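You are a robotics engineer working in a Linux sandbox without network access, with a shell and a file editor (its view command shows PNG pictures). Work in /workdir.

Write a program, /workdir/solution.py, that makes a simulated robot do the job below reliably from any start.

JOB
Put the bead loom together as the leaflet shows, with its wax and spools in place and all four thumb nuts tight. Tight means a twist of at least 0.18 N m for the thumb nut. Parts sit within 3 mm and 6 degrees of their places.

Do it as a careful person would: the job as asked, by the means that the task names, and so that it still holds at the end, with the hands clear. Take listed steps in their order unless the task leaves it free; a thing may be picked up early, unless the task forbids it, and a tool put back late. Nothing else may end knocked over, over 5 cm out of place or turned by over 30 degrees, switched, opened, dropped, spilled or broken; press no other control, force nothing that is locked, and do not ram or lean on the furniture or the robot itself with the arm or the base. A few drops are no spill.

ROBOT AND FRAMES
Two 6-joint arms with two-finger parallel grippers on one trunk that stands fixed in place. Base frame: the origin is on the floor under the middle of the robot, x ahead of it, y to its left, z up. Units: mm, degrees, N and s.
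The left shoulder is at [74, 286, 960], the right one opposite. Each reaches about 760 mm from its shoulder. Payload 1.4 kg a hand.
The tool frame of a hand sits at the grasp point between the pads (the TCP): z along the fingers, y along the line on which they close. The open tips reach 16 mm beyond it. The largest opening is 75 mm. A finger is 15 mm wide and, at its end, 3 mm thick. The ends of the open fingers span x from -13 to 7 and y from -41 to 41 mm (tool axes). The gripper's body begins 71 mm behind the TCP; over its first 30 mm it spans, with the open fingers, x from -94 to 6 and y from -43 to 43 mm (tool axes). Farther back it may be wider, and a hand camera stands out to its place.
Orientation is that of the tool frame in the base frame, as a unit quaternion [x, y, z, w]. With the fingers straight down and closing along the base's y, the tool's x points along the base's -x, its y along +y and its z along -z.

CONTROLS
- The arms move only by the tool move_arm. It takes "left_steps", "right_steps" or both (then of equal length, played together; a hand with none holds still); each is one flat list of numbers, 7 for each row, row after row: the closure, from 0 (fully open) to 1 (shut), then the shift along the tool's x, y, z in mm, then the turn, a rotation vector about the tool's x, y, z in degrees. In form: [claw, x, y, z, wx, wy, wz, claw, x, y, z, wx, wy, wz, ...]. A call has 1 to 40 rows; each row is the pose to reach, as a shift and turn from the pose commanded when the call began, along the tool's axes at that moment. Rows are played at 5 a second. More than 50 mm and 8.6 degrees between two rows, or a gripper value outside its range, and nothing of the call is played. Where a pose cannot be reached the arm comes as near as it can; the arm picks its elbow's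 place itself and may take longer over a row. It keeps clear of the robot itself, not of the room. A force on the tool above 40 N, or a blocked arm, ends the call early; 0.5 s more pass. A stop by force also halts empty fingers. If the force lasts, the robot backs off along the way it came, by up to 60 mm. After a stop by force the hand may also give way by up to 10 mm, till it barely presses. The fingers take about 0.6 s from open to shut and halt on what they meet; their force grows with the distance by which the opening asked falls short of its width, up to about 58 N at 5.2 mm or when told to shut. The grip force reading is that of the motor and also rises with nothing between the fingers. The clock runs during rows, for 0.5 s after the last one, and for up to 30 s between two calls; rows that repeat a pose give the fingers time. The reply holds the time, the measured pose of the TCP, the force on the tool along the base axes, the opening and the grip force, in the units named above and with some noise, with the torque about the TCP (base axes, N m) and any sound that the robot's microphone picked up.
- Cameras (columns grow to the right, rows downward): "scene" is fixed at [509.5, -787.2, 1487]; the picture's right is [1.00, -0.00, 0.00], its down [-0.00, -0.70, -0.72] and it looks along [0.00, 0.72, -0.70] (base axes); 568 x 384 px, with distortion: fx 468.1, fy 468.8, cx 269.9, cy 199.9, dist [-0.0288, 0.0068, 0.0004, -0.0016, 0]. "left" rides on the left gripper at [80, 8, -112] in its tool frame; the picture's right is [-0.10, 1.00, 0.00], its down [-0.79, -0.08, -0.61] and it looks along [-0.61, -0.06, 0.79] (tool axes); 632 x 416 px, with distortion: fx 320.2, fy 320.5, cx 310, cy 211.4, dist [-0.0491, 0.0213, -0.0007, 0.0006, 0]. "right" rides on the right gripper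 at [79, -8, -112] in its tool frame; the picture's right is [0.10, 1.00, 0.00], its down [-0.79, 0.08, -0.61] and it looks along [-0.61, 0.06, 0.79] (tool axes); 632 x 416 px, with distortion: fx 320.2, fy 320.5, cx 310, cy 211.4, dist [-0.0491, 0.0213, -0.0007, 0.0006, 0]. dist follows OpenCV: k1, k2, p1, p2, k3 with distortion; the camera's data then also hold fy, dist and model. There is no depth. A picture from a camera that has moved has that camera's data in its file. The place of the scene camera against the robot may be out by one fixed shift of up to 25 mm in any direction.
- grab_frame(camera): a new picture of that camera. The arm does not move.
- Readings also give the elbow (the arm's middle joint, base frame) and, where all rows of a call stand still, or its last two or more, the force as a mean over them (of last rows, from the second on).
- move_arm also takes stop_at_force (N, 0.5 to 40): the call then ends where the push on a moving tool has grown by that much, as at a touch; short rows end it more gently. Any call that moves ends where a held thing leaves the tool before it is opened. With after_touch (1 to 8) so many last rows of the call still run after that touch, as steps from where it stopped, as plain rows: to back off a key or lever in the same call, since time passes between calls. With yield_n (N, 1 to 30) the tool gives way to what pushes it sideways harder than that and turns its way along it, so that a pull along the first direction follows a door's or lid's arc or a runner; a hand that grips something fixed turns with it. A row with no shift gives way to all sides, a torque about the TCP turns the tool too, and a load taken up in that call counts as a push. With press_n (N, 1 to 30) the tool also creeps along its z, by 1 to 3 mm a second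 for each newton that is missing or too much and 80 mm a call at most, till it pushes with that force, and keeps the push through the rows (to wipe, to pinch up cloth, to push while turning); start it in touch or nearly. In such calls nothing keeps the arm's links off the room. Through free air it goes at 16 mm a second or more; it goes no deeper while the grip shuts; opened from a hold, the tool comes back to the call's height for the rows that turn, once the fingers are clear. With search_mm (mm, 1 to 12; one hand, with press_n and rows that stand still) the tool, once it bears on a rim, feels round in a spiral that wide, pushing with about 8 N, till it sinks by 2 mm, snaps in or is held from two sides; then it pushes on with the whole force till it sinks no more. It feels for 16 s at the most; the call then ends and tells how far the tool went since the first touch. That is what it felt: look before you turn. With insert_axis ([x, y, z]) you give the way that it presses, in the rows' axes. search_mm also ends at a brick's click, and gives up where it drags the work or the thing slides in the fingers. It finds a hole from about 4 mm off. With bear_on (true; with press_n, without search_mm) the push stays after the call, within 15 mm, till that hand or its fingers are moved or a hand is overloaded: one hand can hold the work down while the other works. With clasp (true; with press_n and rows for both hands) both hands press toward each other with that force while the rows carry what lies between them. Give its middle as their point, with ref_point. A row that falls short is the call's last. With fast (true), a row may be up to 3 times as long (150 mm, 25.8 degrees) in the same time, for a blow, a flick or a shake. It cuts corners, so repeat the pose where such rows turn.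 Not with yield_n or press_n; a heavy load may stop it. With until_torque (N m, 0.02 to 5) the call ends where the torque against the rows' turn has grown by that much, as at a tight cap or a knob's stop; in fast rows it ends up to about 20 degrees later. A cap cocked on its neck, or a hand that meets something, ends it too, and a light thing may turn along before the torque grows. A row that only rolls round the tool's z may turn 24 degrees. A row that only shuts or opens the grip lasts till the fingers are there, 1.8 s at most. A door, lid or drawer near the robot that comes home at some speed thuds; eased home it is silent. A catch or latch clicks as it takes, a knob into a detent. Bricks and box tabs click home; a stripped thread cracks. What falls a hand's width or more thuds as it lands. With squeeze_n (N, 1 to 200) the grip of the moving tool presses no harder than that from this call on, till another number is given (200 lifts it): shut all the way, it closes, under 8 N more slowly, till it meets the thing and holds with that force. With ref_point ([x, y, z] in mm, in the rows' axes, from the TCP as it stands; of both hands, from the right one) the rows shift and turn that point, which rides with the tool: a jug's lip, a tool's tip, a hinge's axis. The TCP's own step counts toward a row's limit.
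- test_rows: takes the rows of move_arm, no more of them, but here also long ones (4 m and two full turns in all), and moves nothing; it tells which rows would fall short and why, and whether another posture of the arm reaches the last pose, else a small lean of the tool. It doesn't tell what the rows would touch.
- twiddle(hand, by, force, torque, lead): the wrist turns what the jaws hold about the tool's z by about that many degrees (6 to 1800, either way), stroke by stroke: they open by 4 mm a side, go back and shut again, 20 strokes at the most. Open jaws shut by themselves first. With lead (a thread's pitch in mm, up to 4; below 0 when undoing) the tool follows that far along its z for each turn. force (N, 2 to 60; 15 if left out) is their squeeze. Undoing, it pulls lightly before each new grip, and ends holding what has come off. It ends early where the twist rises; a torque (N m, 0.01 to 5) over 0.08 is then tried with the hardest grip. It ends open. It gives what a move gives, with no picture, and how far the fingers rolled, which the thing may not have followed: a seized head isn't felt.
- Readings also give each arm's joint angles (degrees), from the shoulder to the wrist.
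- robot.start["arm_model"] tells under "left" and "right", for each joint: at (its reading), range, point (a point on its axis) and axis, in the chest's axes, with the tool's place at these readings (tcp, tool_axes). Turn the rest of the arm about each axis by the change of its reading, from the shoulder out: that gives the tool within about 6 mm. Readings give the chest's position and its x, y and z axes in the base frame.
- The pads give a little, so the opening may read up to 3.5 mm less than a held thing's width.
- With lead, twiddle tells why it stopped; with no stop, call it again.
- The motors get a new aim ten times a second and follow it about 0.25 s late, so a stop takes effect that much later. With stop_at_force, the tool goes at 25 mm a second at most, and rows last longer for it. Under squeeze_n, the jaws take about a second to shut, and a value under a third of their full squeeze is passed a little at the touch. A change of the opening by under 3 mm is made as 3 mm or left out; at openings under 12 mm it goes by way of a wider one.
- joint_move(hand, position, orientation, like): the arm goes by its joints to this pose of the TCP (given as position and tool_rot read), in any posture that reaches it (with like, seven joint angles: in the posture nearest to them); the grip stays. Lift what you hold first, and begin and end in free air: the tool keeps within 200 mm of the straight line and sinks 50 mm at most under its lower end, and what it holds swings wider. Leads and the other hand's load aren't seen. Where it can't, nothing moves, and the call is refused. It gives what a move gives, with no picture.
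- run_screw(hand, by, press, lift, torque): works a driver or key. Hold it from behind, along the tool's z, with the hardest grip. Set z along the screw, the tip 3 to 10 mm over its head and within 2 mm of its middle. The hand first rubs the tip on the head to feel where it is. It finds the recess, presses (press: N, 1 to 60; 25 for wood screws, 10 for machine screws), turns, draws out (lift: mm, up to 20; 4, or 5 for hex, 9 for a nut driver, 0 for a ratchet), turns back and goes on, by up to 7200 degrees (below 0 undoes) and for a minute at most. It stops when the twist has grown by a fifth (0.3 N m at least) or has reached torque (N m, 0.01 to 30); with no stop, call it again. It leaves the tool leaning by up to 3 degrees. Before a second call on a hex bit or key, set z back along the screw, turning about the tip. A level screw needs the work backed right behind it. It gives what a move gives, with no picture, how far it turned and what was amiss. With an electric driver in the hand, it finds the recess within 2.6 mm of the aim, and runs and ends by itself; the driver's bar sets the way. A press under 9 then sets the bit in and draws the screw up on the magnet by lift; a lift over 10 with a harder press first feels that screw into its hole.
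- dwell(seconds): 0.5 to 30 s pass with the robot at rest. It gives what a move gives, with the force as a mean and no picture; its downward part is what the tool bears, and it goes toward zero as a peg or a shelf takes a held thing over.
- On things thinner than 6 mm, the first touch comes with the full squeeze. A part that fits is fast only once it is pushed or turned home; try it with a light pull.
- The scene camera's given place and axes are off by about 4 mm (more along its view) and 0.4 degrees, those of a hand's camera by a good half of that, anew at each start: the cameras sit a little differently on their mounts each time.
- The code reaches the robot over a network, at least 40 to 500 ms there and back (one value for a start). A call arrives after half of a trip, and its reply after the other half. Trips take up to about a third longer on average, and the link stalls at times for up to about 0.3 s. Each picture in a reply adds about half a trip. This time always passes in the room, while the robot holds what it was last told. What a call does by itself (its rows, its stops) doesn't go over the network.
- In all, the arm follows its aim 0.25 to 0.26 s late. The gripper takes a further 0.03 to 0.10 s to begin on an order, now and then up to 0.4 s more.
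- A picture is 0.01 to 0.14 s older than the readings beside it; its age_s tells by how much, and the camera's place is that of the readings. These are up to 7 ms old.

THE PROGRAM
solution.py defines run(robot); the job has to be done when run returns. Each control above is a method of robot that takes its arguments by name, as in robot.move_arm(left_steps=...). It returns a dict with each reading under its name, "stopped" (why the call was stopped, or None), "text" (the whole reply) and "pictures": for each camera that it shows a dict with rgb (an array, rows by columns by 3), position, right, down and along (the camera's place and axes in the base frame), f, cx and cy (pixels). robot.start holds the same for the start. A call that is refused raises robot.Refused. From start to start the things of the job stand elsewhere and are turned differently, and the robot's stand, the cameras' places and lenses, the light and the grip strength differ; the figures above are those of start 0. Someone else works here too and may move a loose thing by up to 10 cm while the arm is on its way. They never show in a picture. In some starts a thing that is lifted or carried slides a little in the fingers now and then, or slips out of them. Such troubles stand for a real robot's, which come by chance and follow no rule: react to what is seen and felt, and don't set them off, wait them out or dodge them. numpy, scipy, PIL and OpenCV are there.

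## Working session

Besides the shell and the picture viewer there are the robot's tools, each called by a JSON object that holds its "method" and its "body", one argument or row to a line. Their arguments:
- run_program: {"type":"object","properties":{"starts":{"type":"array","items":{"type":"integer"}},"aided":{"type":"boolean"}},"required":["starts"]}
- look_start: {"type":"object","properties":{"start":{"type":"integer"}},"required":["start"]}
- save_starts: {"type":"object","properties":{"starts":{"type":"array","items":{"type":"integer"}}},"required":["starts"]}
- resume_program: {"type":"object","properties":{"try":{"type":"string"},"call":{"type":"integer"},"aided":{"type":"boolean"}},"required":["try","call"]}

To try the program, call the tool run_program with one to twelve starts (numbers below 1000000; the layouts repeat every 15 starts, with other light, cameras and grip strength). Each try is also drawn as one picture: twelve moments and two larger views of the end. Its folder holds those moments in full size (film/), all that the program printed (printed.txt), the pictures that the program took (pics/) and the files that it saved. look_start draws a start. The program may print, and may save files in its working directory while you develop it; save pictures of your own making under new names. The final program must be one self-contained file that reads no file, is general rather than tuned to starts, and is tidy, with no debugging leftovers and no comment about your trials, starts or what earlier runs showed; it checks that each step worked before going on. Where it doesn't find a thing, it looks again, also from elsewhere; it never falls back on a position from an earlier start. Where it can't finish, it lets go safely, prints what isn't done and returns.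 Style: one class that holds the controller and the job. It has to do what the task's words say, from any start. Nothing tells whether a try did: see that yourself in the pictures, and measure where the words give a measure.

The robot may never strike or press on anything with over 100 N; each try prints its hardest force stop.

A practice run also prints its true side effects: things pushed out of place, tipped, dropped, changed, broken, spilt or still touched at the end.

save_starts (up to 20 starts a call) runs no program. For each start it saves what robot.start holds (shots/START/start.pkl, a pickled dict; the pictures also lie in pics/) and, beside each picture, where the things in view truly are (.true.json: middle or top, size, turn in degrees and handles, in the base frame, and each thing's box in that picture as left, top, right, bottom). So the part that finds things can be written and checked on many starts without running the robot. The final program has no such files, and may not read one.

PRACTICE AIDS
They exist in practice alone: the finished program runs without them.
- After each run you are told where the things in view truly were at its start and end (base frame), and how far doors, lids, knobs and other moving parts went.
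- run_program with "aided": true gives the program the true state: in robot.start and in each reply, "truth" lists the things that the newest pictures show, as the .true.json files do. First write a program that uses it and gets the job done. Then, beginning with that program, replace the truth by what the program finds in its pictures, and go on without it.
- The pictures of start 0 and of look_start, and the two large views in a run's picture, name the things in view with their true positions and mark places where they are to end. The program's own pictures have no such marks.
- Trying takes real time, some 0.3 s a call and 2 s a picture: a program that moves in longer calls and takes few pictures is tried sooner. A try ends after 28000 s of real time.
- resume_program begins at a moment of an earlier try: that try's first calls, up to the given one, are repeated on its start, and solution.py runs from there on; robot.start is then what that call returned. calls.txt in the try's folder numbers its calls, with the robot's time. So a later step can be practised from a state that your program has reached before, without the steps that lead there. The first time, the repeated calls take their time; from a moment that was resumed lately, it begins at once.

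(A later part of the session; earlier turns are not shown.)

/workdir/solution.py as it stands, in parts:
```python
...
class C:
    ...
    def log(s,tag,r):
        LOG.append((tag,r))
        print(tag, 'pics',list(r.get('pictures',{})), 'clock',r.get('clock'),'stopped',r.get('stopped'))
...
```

{"method": "run_program", "body": {
  "starts": [6],
  "aided": true
}}

```text
start 6: the program ran to its end; ended at 18 s after 20 calls; force stops 0; side effects: none; picture: runs/003_start6/film.png
truly, at the start (base frame, mm): loom bed middle [465.0, 147.0, 784.0], turned 90.0 degrees; thread wax middle [299.0, 181.0, 750.0], turned -136.0 degrees; warp spool middle [443.0, -202.0, 760.0], turned -39.0 degrees; loom side middle [633.0, 282.0, 763.0], turned -104.0 degrees; warp roller middle [477.0, 470.0, 763.0], turned -89.0 degrees; comb bar middle [450.0, -86.0, 749.0], turned -47.0 degrees; warp spool middle [336.0, -8.0, 760.0], turned -2.0 degrees; loom side middle [631.0, -14.0, 763.0], turned -94.0 degrees; warp roller middle [478.0, 410.0, 763.0], turned -89.0 degrees; comb bar middle [545.0, -173.0, 749.0], turned -16.0 degrees; thumb nut middle [264.0, -12.0, 748.0], turned 54.0 degrees; thumb nut middle [305.0, -77.0, 748.0], turned 151.0 degrees; thumb nut middle [299.0, 275.0, 748.0], turned 69.0 degrees; thumb nut middle [412.0, -276.0, 748.0], turned -105.0 degrees; roller rest middle [478.0, 441.0, 753.0], turned -89.0 degrees
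truly, at the end (base frame, mm): loom bed middle [465.0, 147.0, 784.0], turned 90.0 degrees; thread wax middle [299.0, 181.0, 750.0], turned -136.0 degrees; warp spool middle [443.0, -202.0, 760.0], turned -39.0 degrees; loom side middle [633.0, 282.0, 763.0], turned -104.0 degrees; warp roller middle [477.0, 470.0, 763.0], turned -89.0 degrees; comb bar middle [450.0, -86.0, 749.0], turned -47.0 degrees; warp spool middle [336.0, -8.0, 760.0], turned -2.0 degrees; loom side middle [631.0, -14.0, 763.0], turned -94.0 degrees; warp roller middle [478.0, 410.0, 763.0], turned -89.0 degrees; comb bar middle [545.0, -173.0, 749.0], turned -16.0 degrees; thumb nut middle [264.0, -12.0, 748.0], turned 54.0 degrees; thumb nut middle [305.0, -77.0, 748.0], turned 151.0 degrees; thumb nut middle [299.0, 275.0, 748.0], turned 69.0 degrees; thumb nut middle [412.0, -276.0, 748.0], turned -105.0 degrees; roller rest middle [478.0, 441.0, 753.0], turned -89.0 degrees
rce: 0.1
left_joint angles: [17.7, 47.6, 0.0, 42.9, 65.3, 97.2, 15.9]
left_elbow: [264.9, 235.0, 1138.1]
right_position: [267.0, -51.4, 983.9]
right_tool_rot: [-0.002, 1.0, -0.01, -0.003]
right_contact_force: [0.4, 0.1, -1.2]
right_wrist_torque: [0.02, -0.01, 0.04]
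right_grip_width: 75.0
right_grasp_force: 0.0
right_joint angles: [45.0, 18.9, 0.0, 81.7, 80.4, 90.5, 44.8]
right_elbow: [135.0, -224.9, 1210.1]
left joints allow a turn about the tool's z of: [140.0, -100.0]
chest position: [0.1, 0.1, 960.1]
chest axes: [[1.0, 0.0, 0.0], [0.0, 1.0, 0.0], [0.0, 0.0, 1.0]]
dict_keys(['stopped', 'text', 'clock', 'left_position', 'left_tool_rot', 'left_contact_force', 'left_wrist_torque', 'left_grip_width', 'left_grasp_force', 'left_joint angles', 'left_elbow', 'right_position', 'right_tool_rot', 'right_contact_force', 'right_wrist_torque', 'right_grip_width', 'right_grasp_force', 'right_joint angles', 'right_elbow', "left joints allow a turn about the tool's z of", 'chest position', 'chest axes', 'truth', 'pictures'])
0.6113929748535156
grab pics ['left'] clock None stopped None
taken
dict_keys(['stopped', 'text', 'taken', 'truth', 'pictures'])
go pics [] clock 3.6 stopped None
  err [-59.  -25.8  11.8] [0.2 3.2 0.2] real 0.5754117965698242
grab pics ['left'] clock None stopped None
go pics [] clock 4.7 stopped None
  err [-57.8  92.   44.7] [0.1 2.6 0. ] real 0.48768067359924316
grab pics ['left'] clock None stopped None
go pics [] clock 6.5 stopped None
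  err [24.7  7.7 -5.8] [-0.1 -5.  -0.2] real 0.7954952716827393
go pics [] clock 7.7 stopped None
  err [13.   5.4 -7.6] [ 0.  -3.   0.1] real 0.7078564167022705
grab pics ['left'] clock None stopped None
go pics [] clock 8.8 stopped None
  err [-12.    5.2  63.3] [ -0.3 -22.9   0.3] real 0.4394369125366211
grab pics ['left'] clock None stopped None
go pics [] clock 10.4 stopped None
  err [  -8.  -198.7   65.1] [  0.1 -16.9   0.3] real 0.709852933883667
grab pics ['left'] clock None stopped None
go pics [] clock 11.6 stopped None
  err [-132.1  -38.9   56.5] [0.  3.  0.1] real 0.5048484802246094
grab pics ['left'] clock None stopped None
go pics [] clock 13.5 stopped None
  err [ 2.3 -0.5  0.3] [-0.2  0.1  0. ] real 0.7475709915161133
go pics [] clock 15.6 stopped None
  err [1.3 0.3 0.4] [-0.  -0.2 -0.3] real 0.8941595554351807
grab pics ['right'] clock None stopped None
go pics [] clock 17.3 stopped None
  err [-6.9 -3.2 -4.1] [-0.3  1.3  0.3] real 0.704371452331543
grab pics ['right'] clock None stopped None
```

```bash
cd /workdir; ls runs/003_start6 runs/003_start6/pics runs/003_start6/film; head -12 runs/003_start6/printed.txt; cat runs/003_start6/calls.txt | cut -c1-200 | head -30; python3 -c "
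import pickle
L=pickle.load(open('runs/003_start6/log.pkl','rb'))
for t,r in L:
    if t=='go': print([l for l in r['text'].split('\n') if not l.startswith(('left_','right_','chest'))], r['left_position'], r['left_joint angles'])
print(L[2][1]['truth'])
"
```

```text
runs/003_start6:
calls.txt
film
film.png
log.pkl
pics
printed.txt
solution.py

runs/003_start6/film:
00_0s.png
01_0s.png
02_6s.png
03_6s.png
04_6s.png
05_12s.png
06_12s.png
07_17s.png
08_17s.png
09_17s.png
10_18s.png
11_18s.png

runs/003_start6/pics:
000_left.json
000_left.png
000_right.json
000_right.png
000_scene.json
000_scene.png
002_left.json
002_left.png
004_left.json
004_left.png
006_left.json
006_left.png
010_left.json
010_left.png
012_left.json
012_left.png
014_left.json
014_left.png
017_left.json
017_left.png
020_right.json
020_right.png
023_right.json
023_right.png
start pics ['scene', 'right', 'left'] clock 0.0 stopped None
['Refused', 'start']
go pics [] clock 2.2 stopped None
  err [-1.5  0.  -0.3] [-0.1 -0.2 -0.4] real 0.9793305397033691
clock: 2.2
left_position: [558.5, 150.0, 959.7]
left_tool_rot: [0.003, 0.976, -0.002, 0.218]
left_contact_force: [-15.2, 5.0, -5.7]
left_wrist_torque: [-0.08, -0.13, -0.03]
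left_grip_width: 75.0
left_grasp_force: 0.1
left_joint angles: [17.7, 47.6, 0.0, 42.9, 65.3, 97.2, 15.9]
1 2.2 s move_arm
2 2.4 s grab_frame
3 3.6 s move_arm
4 3.8 s grab_frame
5 4.7 s move_arm
6 4.9 s grab_frame
7 6.5 s move_arm
8 7.7 s move_arm
9 7.9 s grab_frame
10 8.8 s move_arm
11 9.0 s grab_frame
12 10.4 s move_arm
13 10.6 s grab_frame
14 11.6 s move_arm
15 11.7 s grab_frame
16 13.5 s move_arm
17 15.6 s move_arm
18 15.8 s grab_frame
19 17.3 s move_arm
20 17.5 s grab_frame
['clock: 2.2', "left joints allow a turn about the tool's z of: [140.0, -100.0]"] [558.5, 150.0, 959.7] [17.7, 47.6, 0.0, 42.9, 65.3, 97.2, 15.9]
['clock: 3.6', "left hand out of reach, approached as far as the arm can: row 2 (row 2: the arm can't take that pose from this posture; short by 26.0 mm and 1.0 degrees)", "left joints allow a turn about the tool's z of: [40.0, -100.0]"] [601.0, 174.2, 941.8] [14.0, 63.3, 0.0, 17.6, 73.0, 96.5, 12.7]
['clock: 4.7', "left hand out of reach, approached as far as the arm can: row 1 (row 1: the arm can't take that pose from this posture; short by 37.0 mm and 1.0 degrees)", "left joints allow a turn about the tool's z of: [130.0, -100.0]"] [602.2, 172.0, 944.7] [14.3, 63.7, 0.0, 16.2, 73.4, 96.7, 12.7]
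['clock: 6.5', 'left hand out of reach, approached as far as the arm can: row 4 (row 4: joint 4 at its end (1 is at the shoulder); short by 22.0 mm and 5.0 degrees)', "left joints allow a turn about the tool's z of: [140.0, -100.0]"] [489.7, 154.7, 944.2] [17.5, 53.8, 0.0, 33.5, 87.8, 91.4, 17.3]
['clock: 7.7', 'left hand out of reach, approached as far as the arm can: row 1 (row 1: joint 4 at its end (1 is at the shoulder); short by 17.0 mm and 4.0 degrees)', "left joints allow a turn about the tool's z of: [140.0, -100.0]"] [478.0, 152.4, 942.4] [18.0, 52.2, 0.0, 37.1, 87.8, 90.9, 18.1]
['clock: 8.8', 'left hand out of reach, approached as far as the arm can: row 1 (row 1: joint 4 at its end (1 is at the shoulder); short by 20.0 mm and 7.0 degrees)', "left joints allow a turn about the tool's z of: [140.0, -100.0]"] [478.0, 152.2, 943.3] [18.0, 52.3, 0.0, 36.8, 88.1, 90.6, 18.1]
['clock: 10.4', 'left hand out of reach, approached as far as the arm can: row 3 (row 3: joint 4 at its end (1 is at the shoulder); short by 19.0 mm and 2.0 degrees)', "left joints allow a turn about the tool's z of: [130.0, -110.0]"] [482.0, 241.3, 915.1] [7.0, 53.7, 0.0, 41.7, 87.7, 89.6, 7.4]
['clock: 11.6', 'left hand out of reach, approached as far as the arm can: row 1 (row 1: joint 4 at its end (1 is at the shoulder); short by 31.0 mm and 0.0 degrees)', "left joints allow a turn about the tool's z of: [130.0, -110.0]"] [487.9, 243.1, 906.5] [6.7, 55.7, 0.0, 40.0, 87.3, 89.7, 6.9]
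['clock: 13.5', "left joints allow a turn about the tool's z of: [110.0, -130.0]"] [402.3, 349.5, 1000.3] [-7.4, 27.5, 0.0, 65.7, 86.9, 89.8, -7.4]
['clock: 15.6', "right joints allow a turn about the tool's z of: [90.0, -140.0]"] [402.8, 349.2, 1000.0] [-7.3, 27.5, 0.0, 65.7, 86.8, 89.8, -7.3]
['clock: 17.3', "right joints allow a turn about the tool's z of: [70.0, -170.0]"] [402.8, 349.3, 1000.0] [-7.3, 27.5, 0.0, 65.7, 86.8, 89.8, -7.3]
[{'name': 'loom bed', 'centre': [465.0, 147.0, 784.0], 'size': [300.0, 140.0, 88.0], 'yaw': 90.0, 'tilt': 0, 'foot_top_z': [740.0, 828.0]}, {'name': 'thread wax', 'centre': [299.0, 181.0, 750.0], 'size': [32.0, 32.0, 20.0], 'yaw': -136.0, 'tilt': 0, 'foot_top_z': [740.0, 760.0]}, {'name': 'warp spool', 'centre': [443.0, -202.0, 760.0], 'size': [27.0, 27.0, 40.0], 'yaw': -39.0, 'tilt': 0, 'foot_top_z': [740.0, 780.0]}, {'name': 'loom side', 'centre': [633.0, 282.0, 763.0], 'size': [276.0, 18.0, 46.0], 'yaw': -104.0, 'tilt': 0, 'foot_top_z': [740.0, 786.0]}, {'name': 'warp roller', 'centre': [477.0, 470.0, 763.0], 'size': [26.0, 144.0, 26.0], 'yaw': -89.0, 'tilt': 8, 'foot_top_z': [748.0, 778.0]}, {'name': 'comb bar', 'centre': [450.0, -86.0, 749.0], 'size': [22.0, 124.0, 18.0], 'yaw': -47.0, 'tilt': 0, 'foot_top_z': [740.0, 758.0]}, {'name': 'warp spool', 'centre': [336.0, -8.0, 760.0], 'size': [27.0, 27.0, 40.0], 'yaw': -2.0, 'tilt': 0, 'foot_top_z': [740.0, 780.0]}, {'name': 'loom side', 'centre': [631.0, -14.0, 763.0], 'size': [276.0, 18.0, 46.0], 'yaw': -94.0, 'tilt': 0, 'foot_top_z': [740.0, 786.0]}, {'name': 'warp roller', 'centre': [478.0, 410.0, 763.0], 'size': [26.0, 144.0, 26.0], 'yaw': -89.0, 'tilt': 8, 'foot_top_z': [748.0, 778.0]}, {'name': 'comb bar', 'centre': [545.0, -173.0, 749.0], 'size': [22.0, 124.0, 18.0], 'yaw': -16.0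, 'tilt': 0, 'foot_top_z': [740.0, 758.0]}, {'name': 'thumb nut', 'centre': [264.0, -12.0, 748.0], 'size': [27.0, 27.0, 17.0], 'yaw': 54.0, 'tilt': 0, 'foot_top_z': [740.0, 757.0]}, {'name': 'thumb nut', 'centre': [305.0, -77.0, 748.0], 'size': [27.0, 27.0, 17.0], 'yaw': 151.0, 'tilt': 0, 'foot_top_z': [740.0, 757.0]}, {'name': 'thumb nut', 'centre': [299.0, 275.0, 748.0], 'size': [27.0, 27.0, 17.0], 'yaw': 69.0, 'tilt': 0, 'foot_top_z': [740.0, 757.0]}, {'name': 'thumb nut', 'centre': [412.0, -276.0, 748.0], 'size': [27.0, 27.0, 17.0], 'yaw': -105.0, 'tilt': 0, 'foot_top_z': [740.0, 757.0]}, {'name': 'leaflet', 'centre': [804.0, 194.0, 873.0], 'size': [420.0, 193.0, 265.0], 'yaw': -92.0, 'tilt': 0, 'foot_top_z': [740.0, 1005.0]}, {'name': 'roller rest', 'centre': [478.0, 441.0, 753.0], 'size': [124.0, 170.0, 26.0], 'yaw': -89.0, 'tilt': 0, 'foot_top_z': [740.0, 766.0]}]
```

View /workdir/runs/003_start6/film.png

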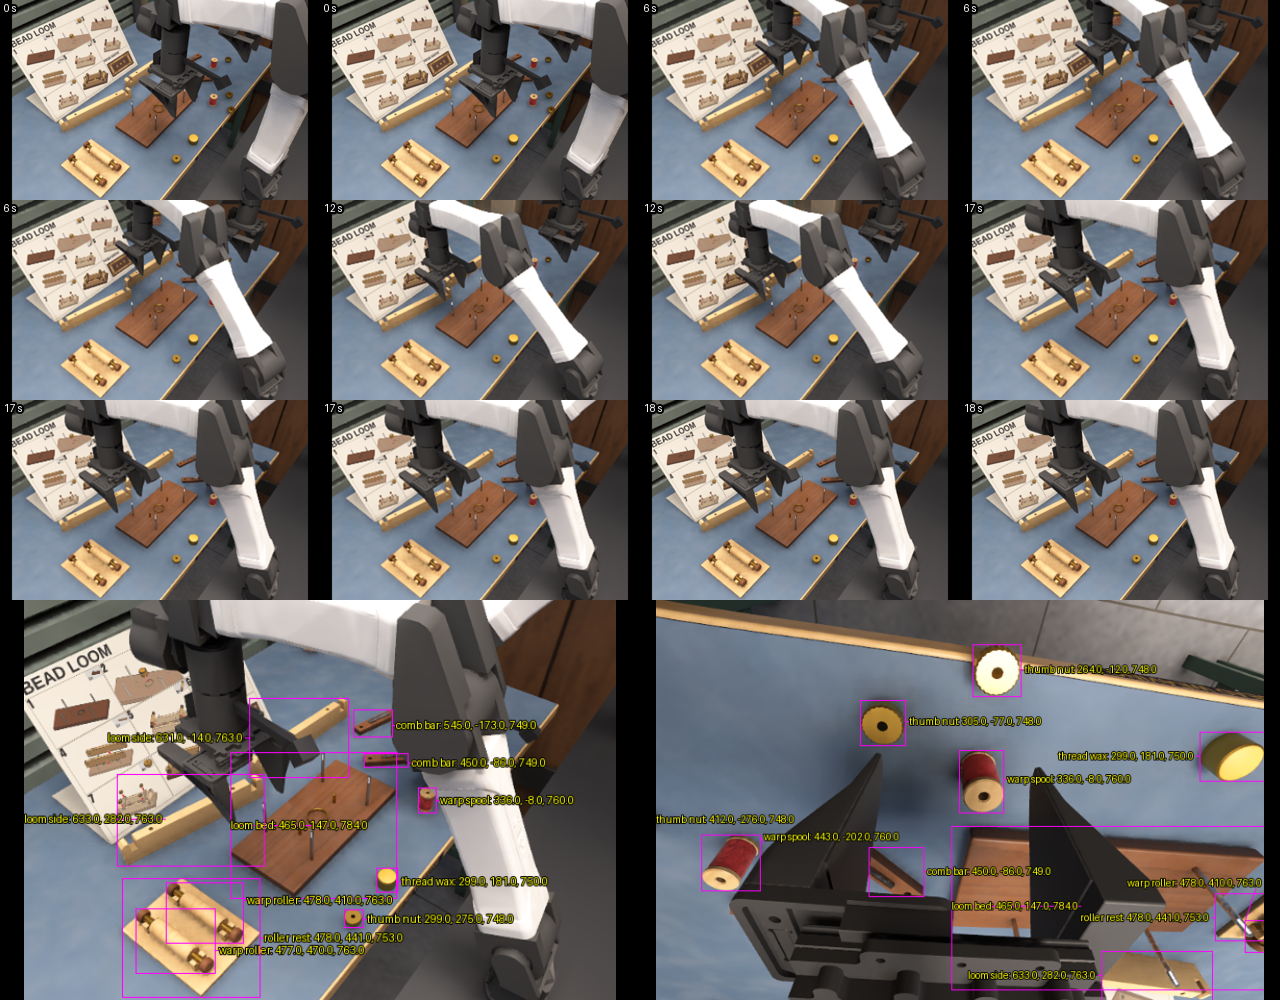

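```bash
cd /workdir; python3 -c "
import cv2,numpy as np
P='runs/003_start6/pics/'
a=cv2.imread(P+'004_left.png')[::-1,::-1]
cv2.imwrite('v/a.png',cv2.resize(a,None,fx=2.2,fy=2.2,interpolation=cv2.INTER_CUBIC))
ims=[cv2.imread(P+n+'.png') for n in ['010_left','014_left','020_right','023_right']]
cv2.imwrite('v/b.png',np.vstack([np.hstack(ims[:2]),np.hstack(ims[2:])]))
"
```

```text
(no output)
```

View /workdir/v/a.png

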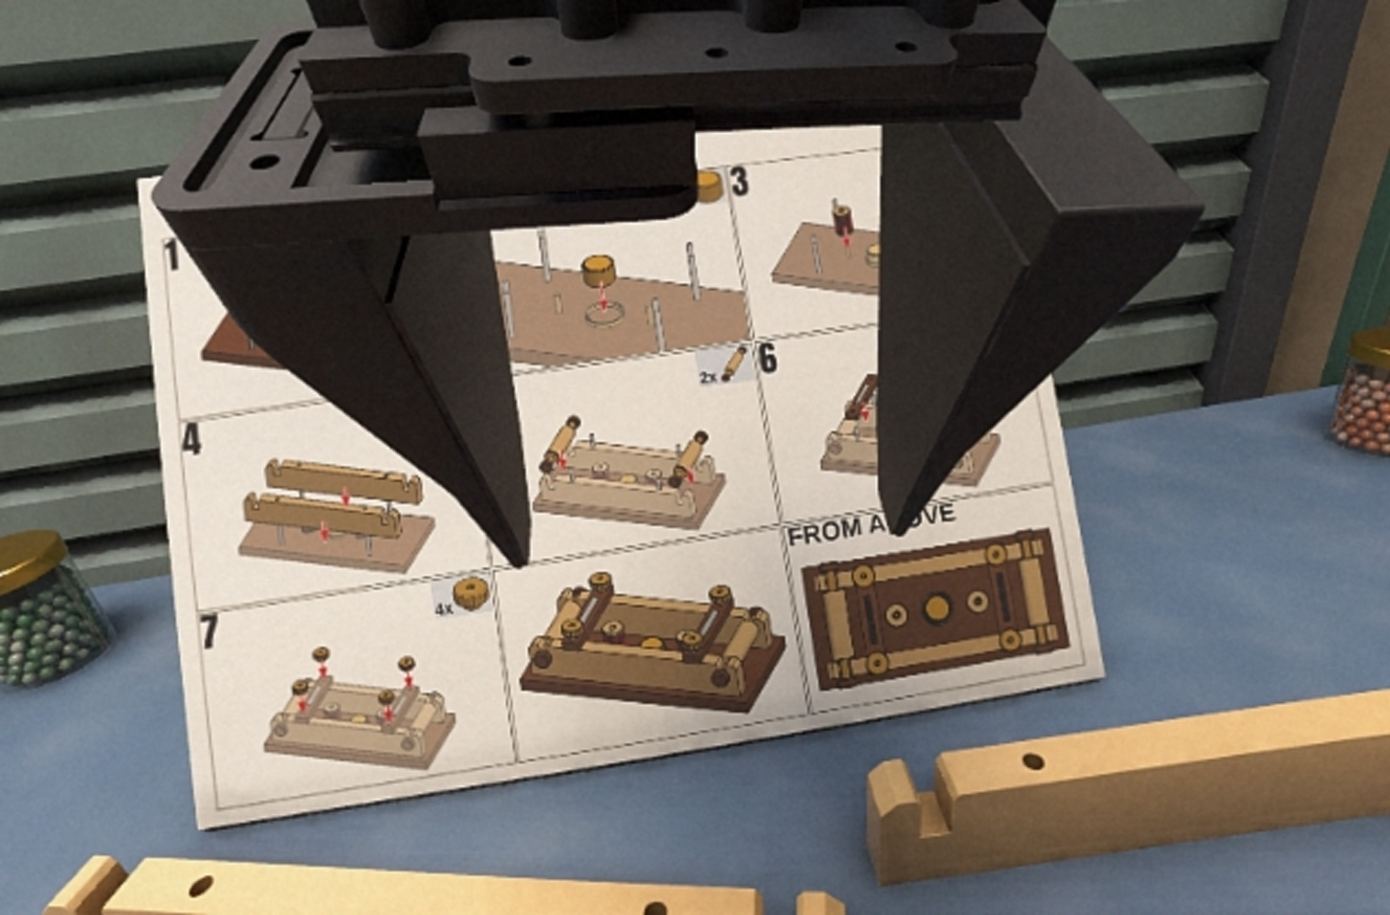

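View /workdir/v/b.png

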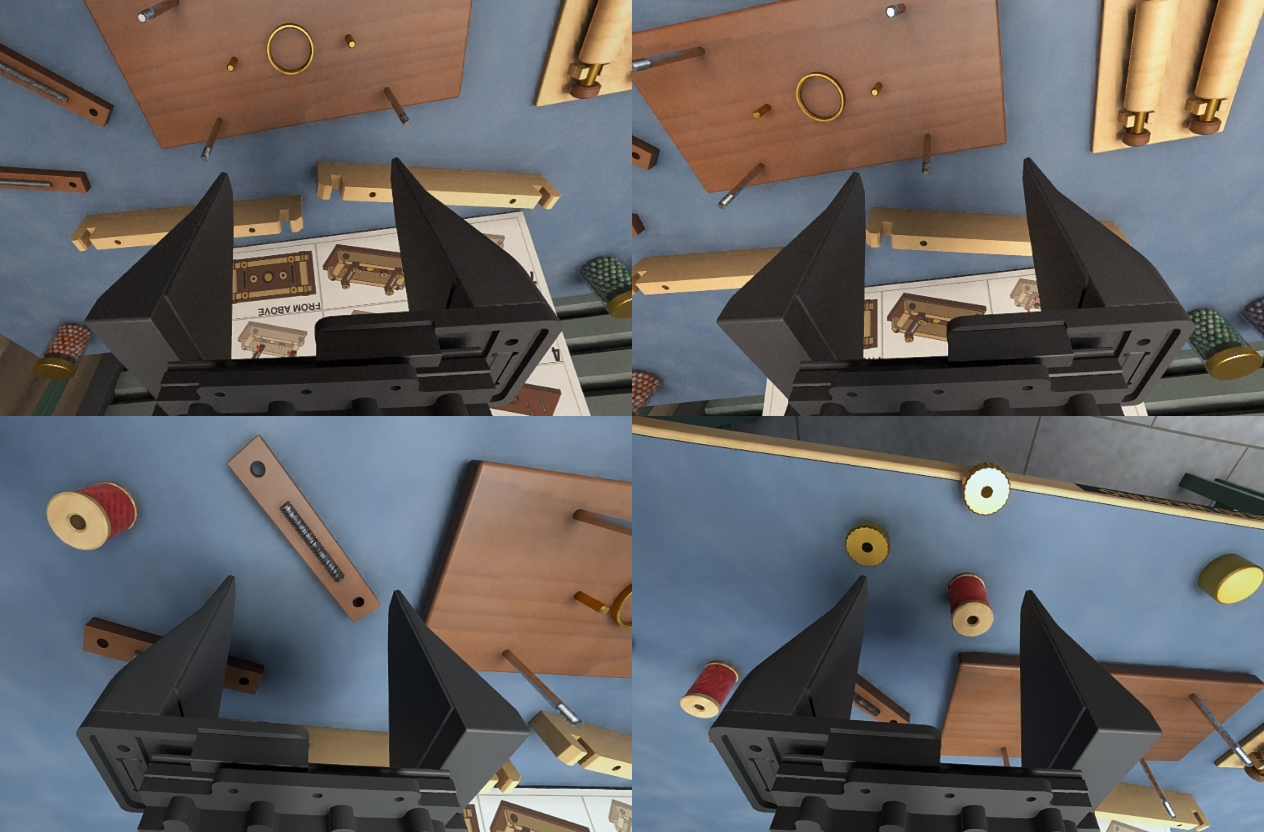

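```bash
cd /workdir; mkdir -p dev; cat > dev/kin.py <<'EOF'
import numpy as np, pickle
from scipy.spatial.transform import Rotation as Rot
IDX=[0,1,3,4,5,6]
def rot(a,deg):
    return Rot.from_rotvec(np.asarray(a,float)*np.radians(deg)).as_matrix()
class Arm:
    def __init__(s,start,h):
        m=start['arm_model'][h]; c=np.array(start['chest position'])
        s.at=np.array(m['at'])[IDX]; s.rng=np.array(m['range'])[IDX]
        s.pt=np.array(m['point'])[IDX]+c; s.ax=np.array(m['axis'])[IDX]; s.ax/=np.linalg.norm(s.ax,axis=1)[:,None]
        s.tcp=np.array(m['tcp'])+c; s.R=Rot.from_matrix(np.array(m['tool_axes']).T).as_matrix()
    def fk(s,q,jac=False):
        R=np.eye(3);t=np.zeros(3);A=[];P=[]
        for i in range(6):
            A.append(R@s.ax[i]);P.append(R@s.pt[i]+t)
            Q=rot(s.ax[i],q[i]-s.at[i]); t=t+R@(s.pt[i]-Q@s.pt[i]); R=R@Q
        p=R@s.tcp+t; Rt=R@s.R
        if not jac: return p,Rt
        A=np.array(A);P=np.array(P)
        return p,Rt,np.vstack([np.cross(A,p-P).T,A.T]),P
    def ik(s,p,R,q0,it=40,margin=0):
        q=np.array(q0,float)
        for _ in range(it):
            a,B,J,_=s.fk(q,True)
            e=np.r_[p-a,200*Rot.from_matrix(R@B.T).as_rotvec()]
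            if np.linalg.norm(e)<0.05: break
            J=J*np.array([1,1,1,200,200,200])[:,None]
            dq=np.degrees(np.linalg.solve(J.T@J+25*np.eye(6),J.T@e))
            dq*=min(1,20/np.abs(dq).max())
            q=np.clip(q+dq,s.rng[:,0]+margin,s.rng[:,1]-margin)
        return q,np.linalg.norm(e)
def down(yaw,pitch=0):
    return rot([0,0,1],yaw)@rot([0,1,0],-pitch)@np.diag([-1.,1,-1])
EOF
python3 -c "
import sys;sys.path.insert(0,'dev')
from kin import *
L=pickle.load(open('runs/003_start6/log.pkl','rb'))
st=L[0][1]
for h in ['left','right']:
  A=Arm(st,h)
  for t,r in L:
    if t=='go':
        p,R=A.fk(np.array(r[h+'_joint angles'])[IDX])
        print(h,np.round(p-r[h+'_position'],1),np.round(Rot.from_matrix(R@Rot.from_quat(r[h+'_tool_rot']).as_matrix().T).as_rotvec(degrees=True),2))
A=Arm(st,'left')
print('max radius from axis (60,300) by z and pitch')
for z in [750,770,800,830,860,900,950,1000]:
    row=[]
    for pitch in [-20,-10,0,5,10,15,20,30,45]:
        ok=[];q=A.at.copy()
        for r in range(100,800,10):
            qq,e=A.ik(np.array([60+r,300,z]),down(0,pitch),[0,40,60,70,90,0])
            if e<0.5: ok.append(r)
        row.append(f'{pitch}:{min(ok)}-{max(ok)}' if ok else '-')
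    print(z,row)
"
```

```text
left [ 0.1  0.4 -0.5] [0.02 0.   0.11]
left [0.3 0.5 0.2] [-0.05 -0.01  0.08]
left [0.  0.1 0.4] [ 0.06 -0.05  0.01]
left [ 0.3  0.4 -0. ] [-0.01 -0.04  0.09]
left [0.2 0.2 0.2] [-0.04 -0.05  0.01]
left [-0.4 -0.3 -0.1] [ 0.06  0.02 -0.11]
left [-0.2  0.2  0.4] [-0.    0.04  0.07]
left [0.2 0.6 0. ] [0.06 0.04 0.1 ]
left [ 0.1  0.2 -0.1] [ 0.02 -0.03  0.  ]
left [ 0.1 -0.1  0.2] [ 0.03 -0.02  0.  ]
left [ 0.1 -0.2  0.2] [ 0.03 -0.02  0.  ]
right [-0.1  0.  -0.1] [ 0.08  0.02 -0.02]
right [-0.1  0.  -0.1] [ 0.08  0.02 -0.02]
right [-0.1  0.  -0.2] [ 0.08  0.02 -0.02]
right [-0.1  0.  -0.1] [ 0.08  0.02 -0.02]
right [-0.1  0.  -0.1] [ 0.08  0.02 -0.02]
right [-0.1  0.  -0.1] [ 0.08  0.02 -0.02]
right [-0.1  0.  -0.1] [ 0.08  0.02 -0.02]
right [-0.1  0.  -0.2] [ 0.08  0.02 -0.02]
right [-0.1  0.  -0.1] [ 0.08  0.02 -0.02]
right [ 0.  -0.1  0.1] [ 0.03 -0.04  0.03]
right [0.  0.1 0.5] [-0.    0.05  0.05]
max radius from axis (60,300) by z and pitch
750 ['-20:100-400', '-10:100-450', '0:100-490', '5:100-510', '10:100-530', '15:120-550', '20:140-570', '30:190-610', '45:250-670']
770 ['-20:100-400', '-10:100-440', '0:100-490', '5:100-510', '10:100-530', '15:110-550', '20:130-570', '30:180-610', '45:250-670']
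800 ['-20:100-390', '-10:100-440', '0:100-480', '5:100-500', '10:100-520', '15:100-550', '20:100-570', '30:150-610', '45:240-670']
830 ['-20:100-380', '-10:100-430', '0:100-480', '5:100-500', '10:100-520', '15:100-540', '20:100-560', '30:100-600', '45:210-670']
860 ['-20:100-360', '-10:100-420', '0:100-470', '5:100-490', '10:100-510', '15:100-530', '20:100-550', '30:100-600', '45:130-660']
900 ['-20:100-330', '-10:100-390', '0:100-450', '5:100-470', '10:100-500', '15:100-520', '20:100-540', '30:100-590', '45:110-650']
950 ['-20:100-260', '-10:100-340', '0:100-410', '5:100-440', '10:100-470', '15:100-500', '20:100-520', '30:100-570', '45:100-630']
1000 ['-', '-10:150-220', '0:100-350', '5:100-390', '10:100-430', '15:100-460', '20:100-490', '30:100-540', '45:100-610']
```

```bash
cd /workdir; cat > dev/lay.py <<'EOF'
import json,pickle,numpy as np
def layout(s):
    T={}
    for c in ['scene','left','right']:
        for t in json.load(open(f'/workdir/shots/{s}/pics/000_{c}.true.json'))['things']:
            T[(t['name'],tuple(t['centre']))]=t
    return [t for k,t in sorted(T.items())]
EOF
python3 -c "
import sys;sys.path.insert(0,'dev')
from lay import *
import cv2
img=np.full((3*520,5*400,3),255,np.uint8)
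for s in range(15):
    T=layout(s)
    bed=[t for t in T if t['name']=='loom bed'][0]
    def d(p): return '%d/%d'%(np.hypot(p[0]-60,p[1]-300),np.hypot(p[0]-60,p[1]+300))
    a=np.radians(bed['yaw']);u=np.array([np.cos(a),np.sin(a)]);v=np.array([-u[1],u[0]]);c=np.array(bed['centre'][:2])
    print(s,'bed',d(c),'studs',[d(c+i*80*u+j*48*v) for i in(-1,1) for j in (-1,1)],'roll',[d(c+i*120*u) for i in (-1,1)])
    print('     ',' '.join(t['name'].split()[-1]+' '+d(t['centre']) for t in T if t['name'] not in('loom bed','leaflet','roller rest')))
    ox,oy=(s%5)*400,(s//5)*520
    def P(p): return (int(ox+20+p[0]*.4),int(oy+260-p[1]*.4))
    for y in (300,-300): cv2.circle(img[oy:oy+520,ox:ox+400],(int(20+24),int(260-y*.4)),int(485*.4),(200,200,200),1)
    for t in T:
        a=np.radians(t['yaw']);u=np.array([np.cos(a),np.sin(a)]);v=np.array([-u[1],u[0]]);c=np.array(t['centre'][:2])
        pts=np.array([P(c+i*t['size'][0]/2*u+j*t['size'][1]/2*v) for i,j in((1,1),(1,-1),(-1,-1),(-1,1))])
        col={'thumb nut':(0,150,200),'warp spool':(0,0,255),'thread wax':(0,200,0)}.get(t['name'],(0,0,0))
        cv2.polylines(img,[pts],True,col,1)
    cv2.putText(img,str(s),(ox+5,oy+30),0,1,(255,0,0),2);cv2.rectangle(img,(ox,oy),(ox+400,oy+520),(0,0,0))
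cv2.imwrite('v/a.png',img)
"
```

```text
0 bed 506/468 studs ['423/415', '435/511', '583/439', '592/531'] roll ['387/466', '625/498']
      bar 724/646 bar 942/672 side 488/602 side 492/685 wax 802/488 nut 417/351 nut 487/309 nut 660/393 nut 850/709 roller 194/518 roller 245/472 spool 798/543 spool 748/570
1 bed 404/672 studs ['352/712', '448/764', '378/579', '469/642'] roll ['404/771', '438/580']
      bar 475/469 bar 651/418 side 664/610 side 592/829 wax 548/596 nut 240/632 nut 403/375 nut 264/723 nut 265/590 roller 412/919 roller 389/870 spool 340/483 spool 533/385
2 bed 504/484 studs ['425/424', '429/520', '585/464', '588/553'] roll ['385/471', '624/524']
      bar 806/619 bar 870/646 side 523/670 side 632/638 wax 909/598 nut 438/606 nut 697/460 nut 749/504 nut 861/575 roller 225/548 roller 284/533 spool 812/512 spool 715/625
3 bed 488/515 studs ['577/573', '558/479', '426/565', '400/469'] roll ['605/535', '372/522']
      bar 737/540 bar 927/602 side 392/644 side 678/663 wax 718/434 nut 439/318 nut 367/392 nut 423/393 nut 476/395 roller 161/552 roller 214/515 spool 497/305 spool 832/666
4 bed 462/450 studs ['550/502', '536/407', '396/507', '376/413'] roll ['580/461', '344/470']
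      bar 764/558 bar 738/619 side 351/669 side 677/670 wax 787/510 nut 446/318 nut 619/356 nut 487/605 nut 864/619 roller 193/565 roller 251/549 spool 714/463 spool 882/561
5 bed 596/442 studs ['512/457', '597/528', '609/360', '682/447'] roll ['537/519', '671/388']
      bar 742/346 bar 947/456 side 646/619 side 901/599 wax 938/572 nut 415/353 nut 659/248 nut 503/305 nut 771/294 roller 427/626 roller 451/584 spool 836/342 spool 972/535
6 bed 432/603 studs ['509/583', '426/511', '458/694', '364/636'] roll ['488/520', '406/696']
      bar 548/444 bar 677/501 side 651/638 side 573/816 wax 266/537 nut 372/352 nut 240/622 nut 449/331 nut 675/352 roller 450/875 roller 432/823 spool 413/401 spool 631/395
7 bed 475/515 studs ['566/525', '505/436', '463/599', '386/523'] roll ['566/467', '401/585']
      bar 816/505 bar 773/555 side 623/608 side 582/860 wax 598/369 nut 335/467 nut 639/334 nut 480/788 nut 724/631 roller 324/644 roller 327/699 spool 611/257 spool 500/308
8 bed 430/594 studs ['360/627', '455/686', '426/503', '508/574'] roll ['401/688', '488/512']
      bar 638/460 bar 580/493 side 673/647 side 593/844 wax 496/384 nut 393/390 nut 380/456 nut 320/553 nut 479/801 roller 403/856 roller 385/804 spool 493/294 spool 666/344
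9 bed 355/591 studs ['294/639', '390/684', '343/498', '428/554'] roll ['343/696', '405/493']
      bar 674/386 bar 641/477 side 518/833 side 609/606 wax 472/268 nut 277/475 nut 413/375 nut 475/341 nut 530/699 roller 345/848 roller 332/802 spool 247/540 spool 488/478
10 bed 441/502 studs ['355/461', '378/556', '514/462', '530/556'] roll ['325/516', '560/517']
      bar 849/541 bar 685/622 side 313/676 side 605/671 wax 679/411 nut 368/357 nut 474/324 nut 492/401 nut 692/541 roller 169/534 roller 226/501 spool 632/442 spool 731/471
11 bed 467/454 studs ['379/477', '459/543', '493/367', '557/450'] roll ['398/539', '554/389']
      bar 795/327 bar 789/565 side 728/468 side 521/754 wax 370/345 nut 529/217 nut 487/261 nut 606/292 nut 627/380 roller 270/678 roller 281/628 spool 579/192 spool 710/302
12 bed 452/541 studs ['375/570', '465/631', '459/451', '535/527'] roll ['408/631', '521/464']
      bar 764/358 bar 691/442 side 628/602 side 572/822 wax 344/452 nut 503/281 nut 316/521 nut 651/321 nut 531/689 roller 417/728 roller 422/779 spool 613/251 spool 576/338
13 bed 591/313 studs ['498/303', '553/387', '641/252', '684/348'] roll ['492/366', '697/301']
      bar 820/368 bar 961/499 side 772/460 side 577/550 wax 800/264 nut 725/185 nut 598/158 nut 554/196 nut 483/236 roller 328/427 roller 297/483 spool 892/333 spool 917/414
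14 bed 457/541 studs ['370/554', '453/627', '479/458', '545/544'] roll ['392/616', '540/484']
      bar 643/440 bar 818/493 side 734/605 side 607/863 wax 726/495 nut 449/334 nut 323/467 nut 549/285 nut 647/675 roller 404/724 roller 409/776 spool 732/305 spool 655/299
```

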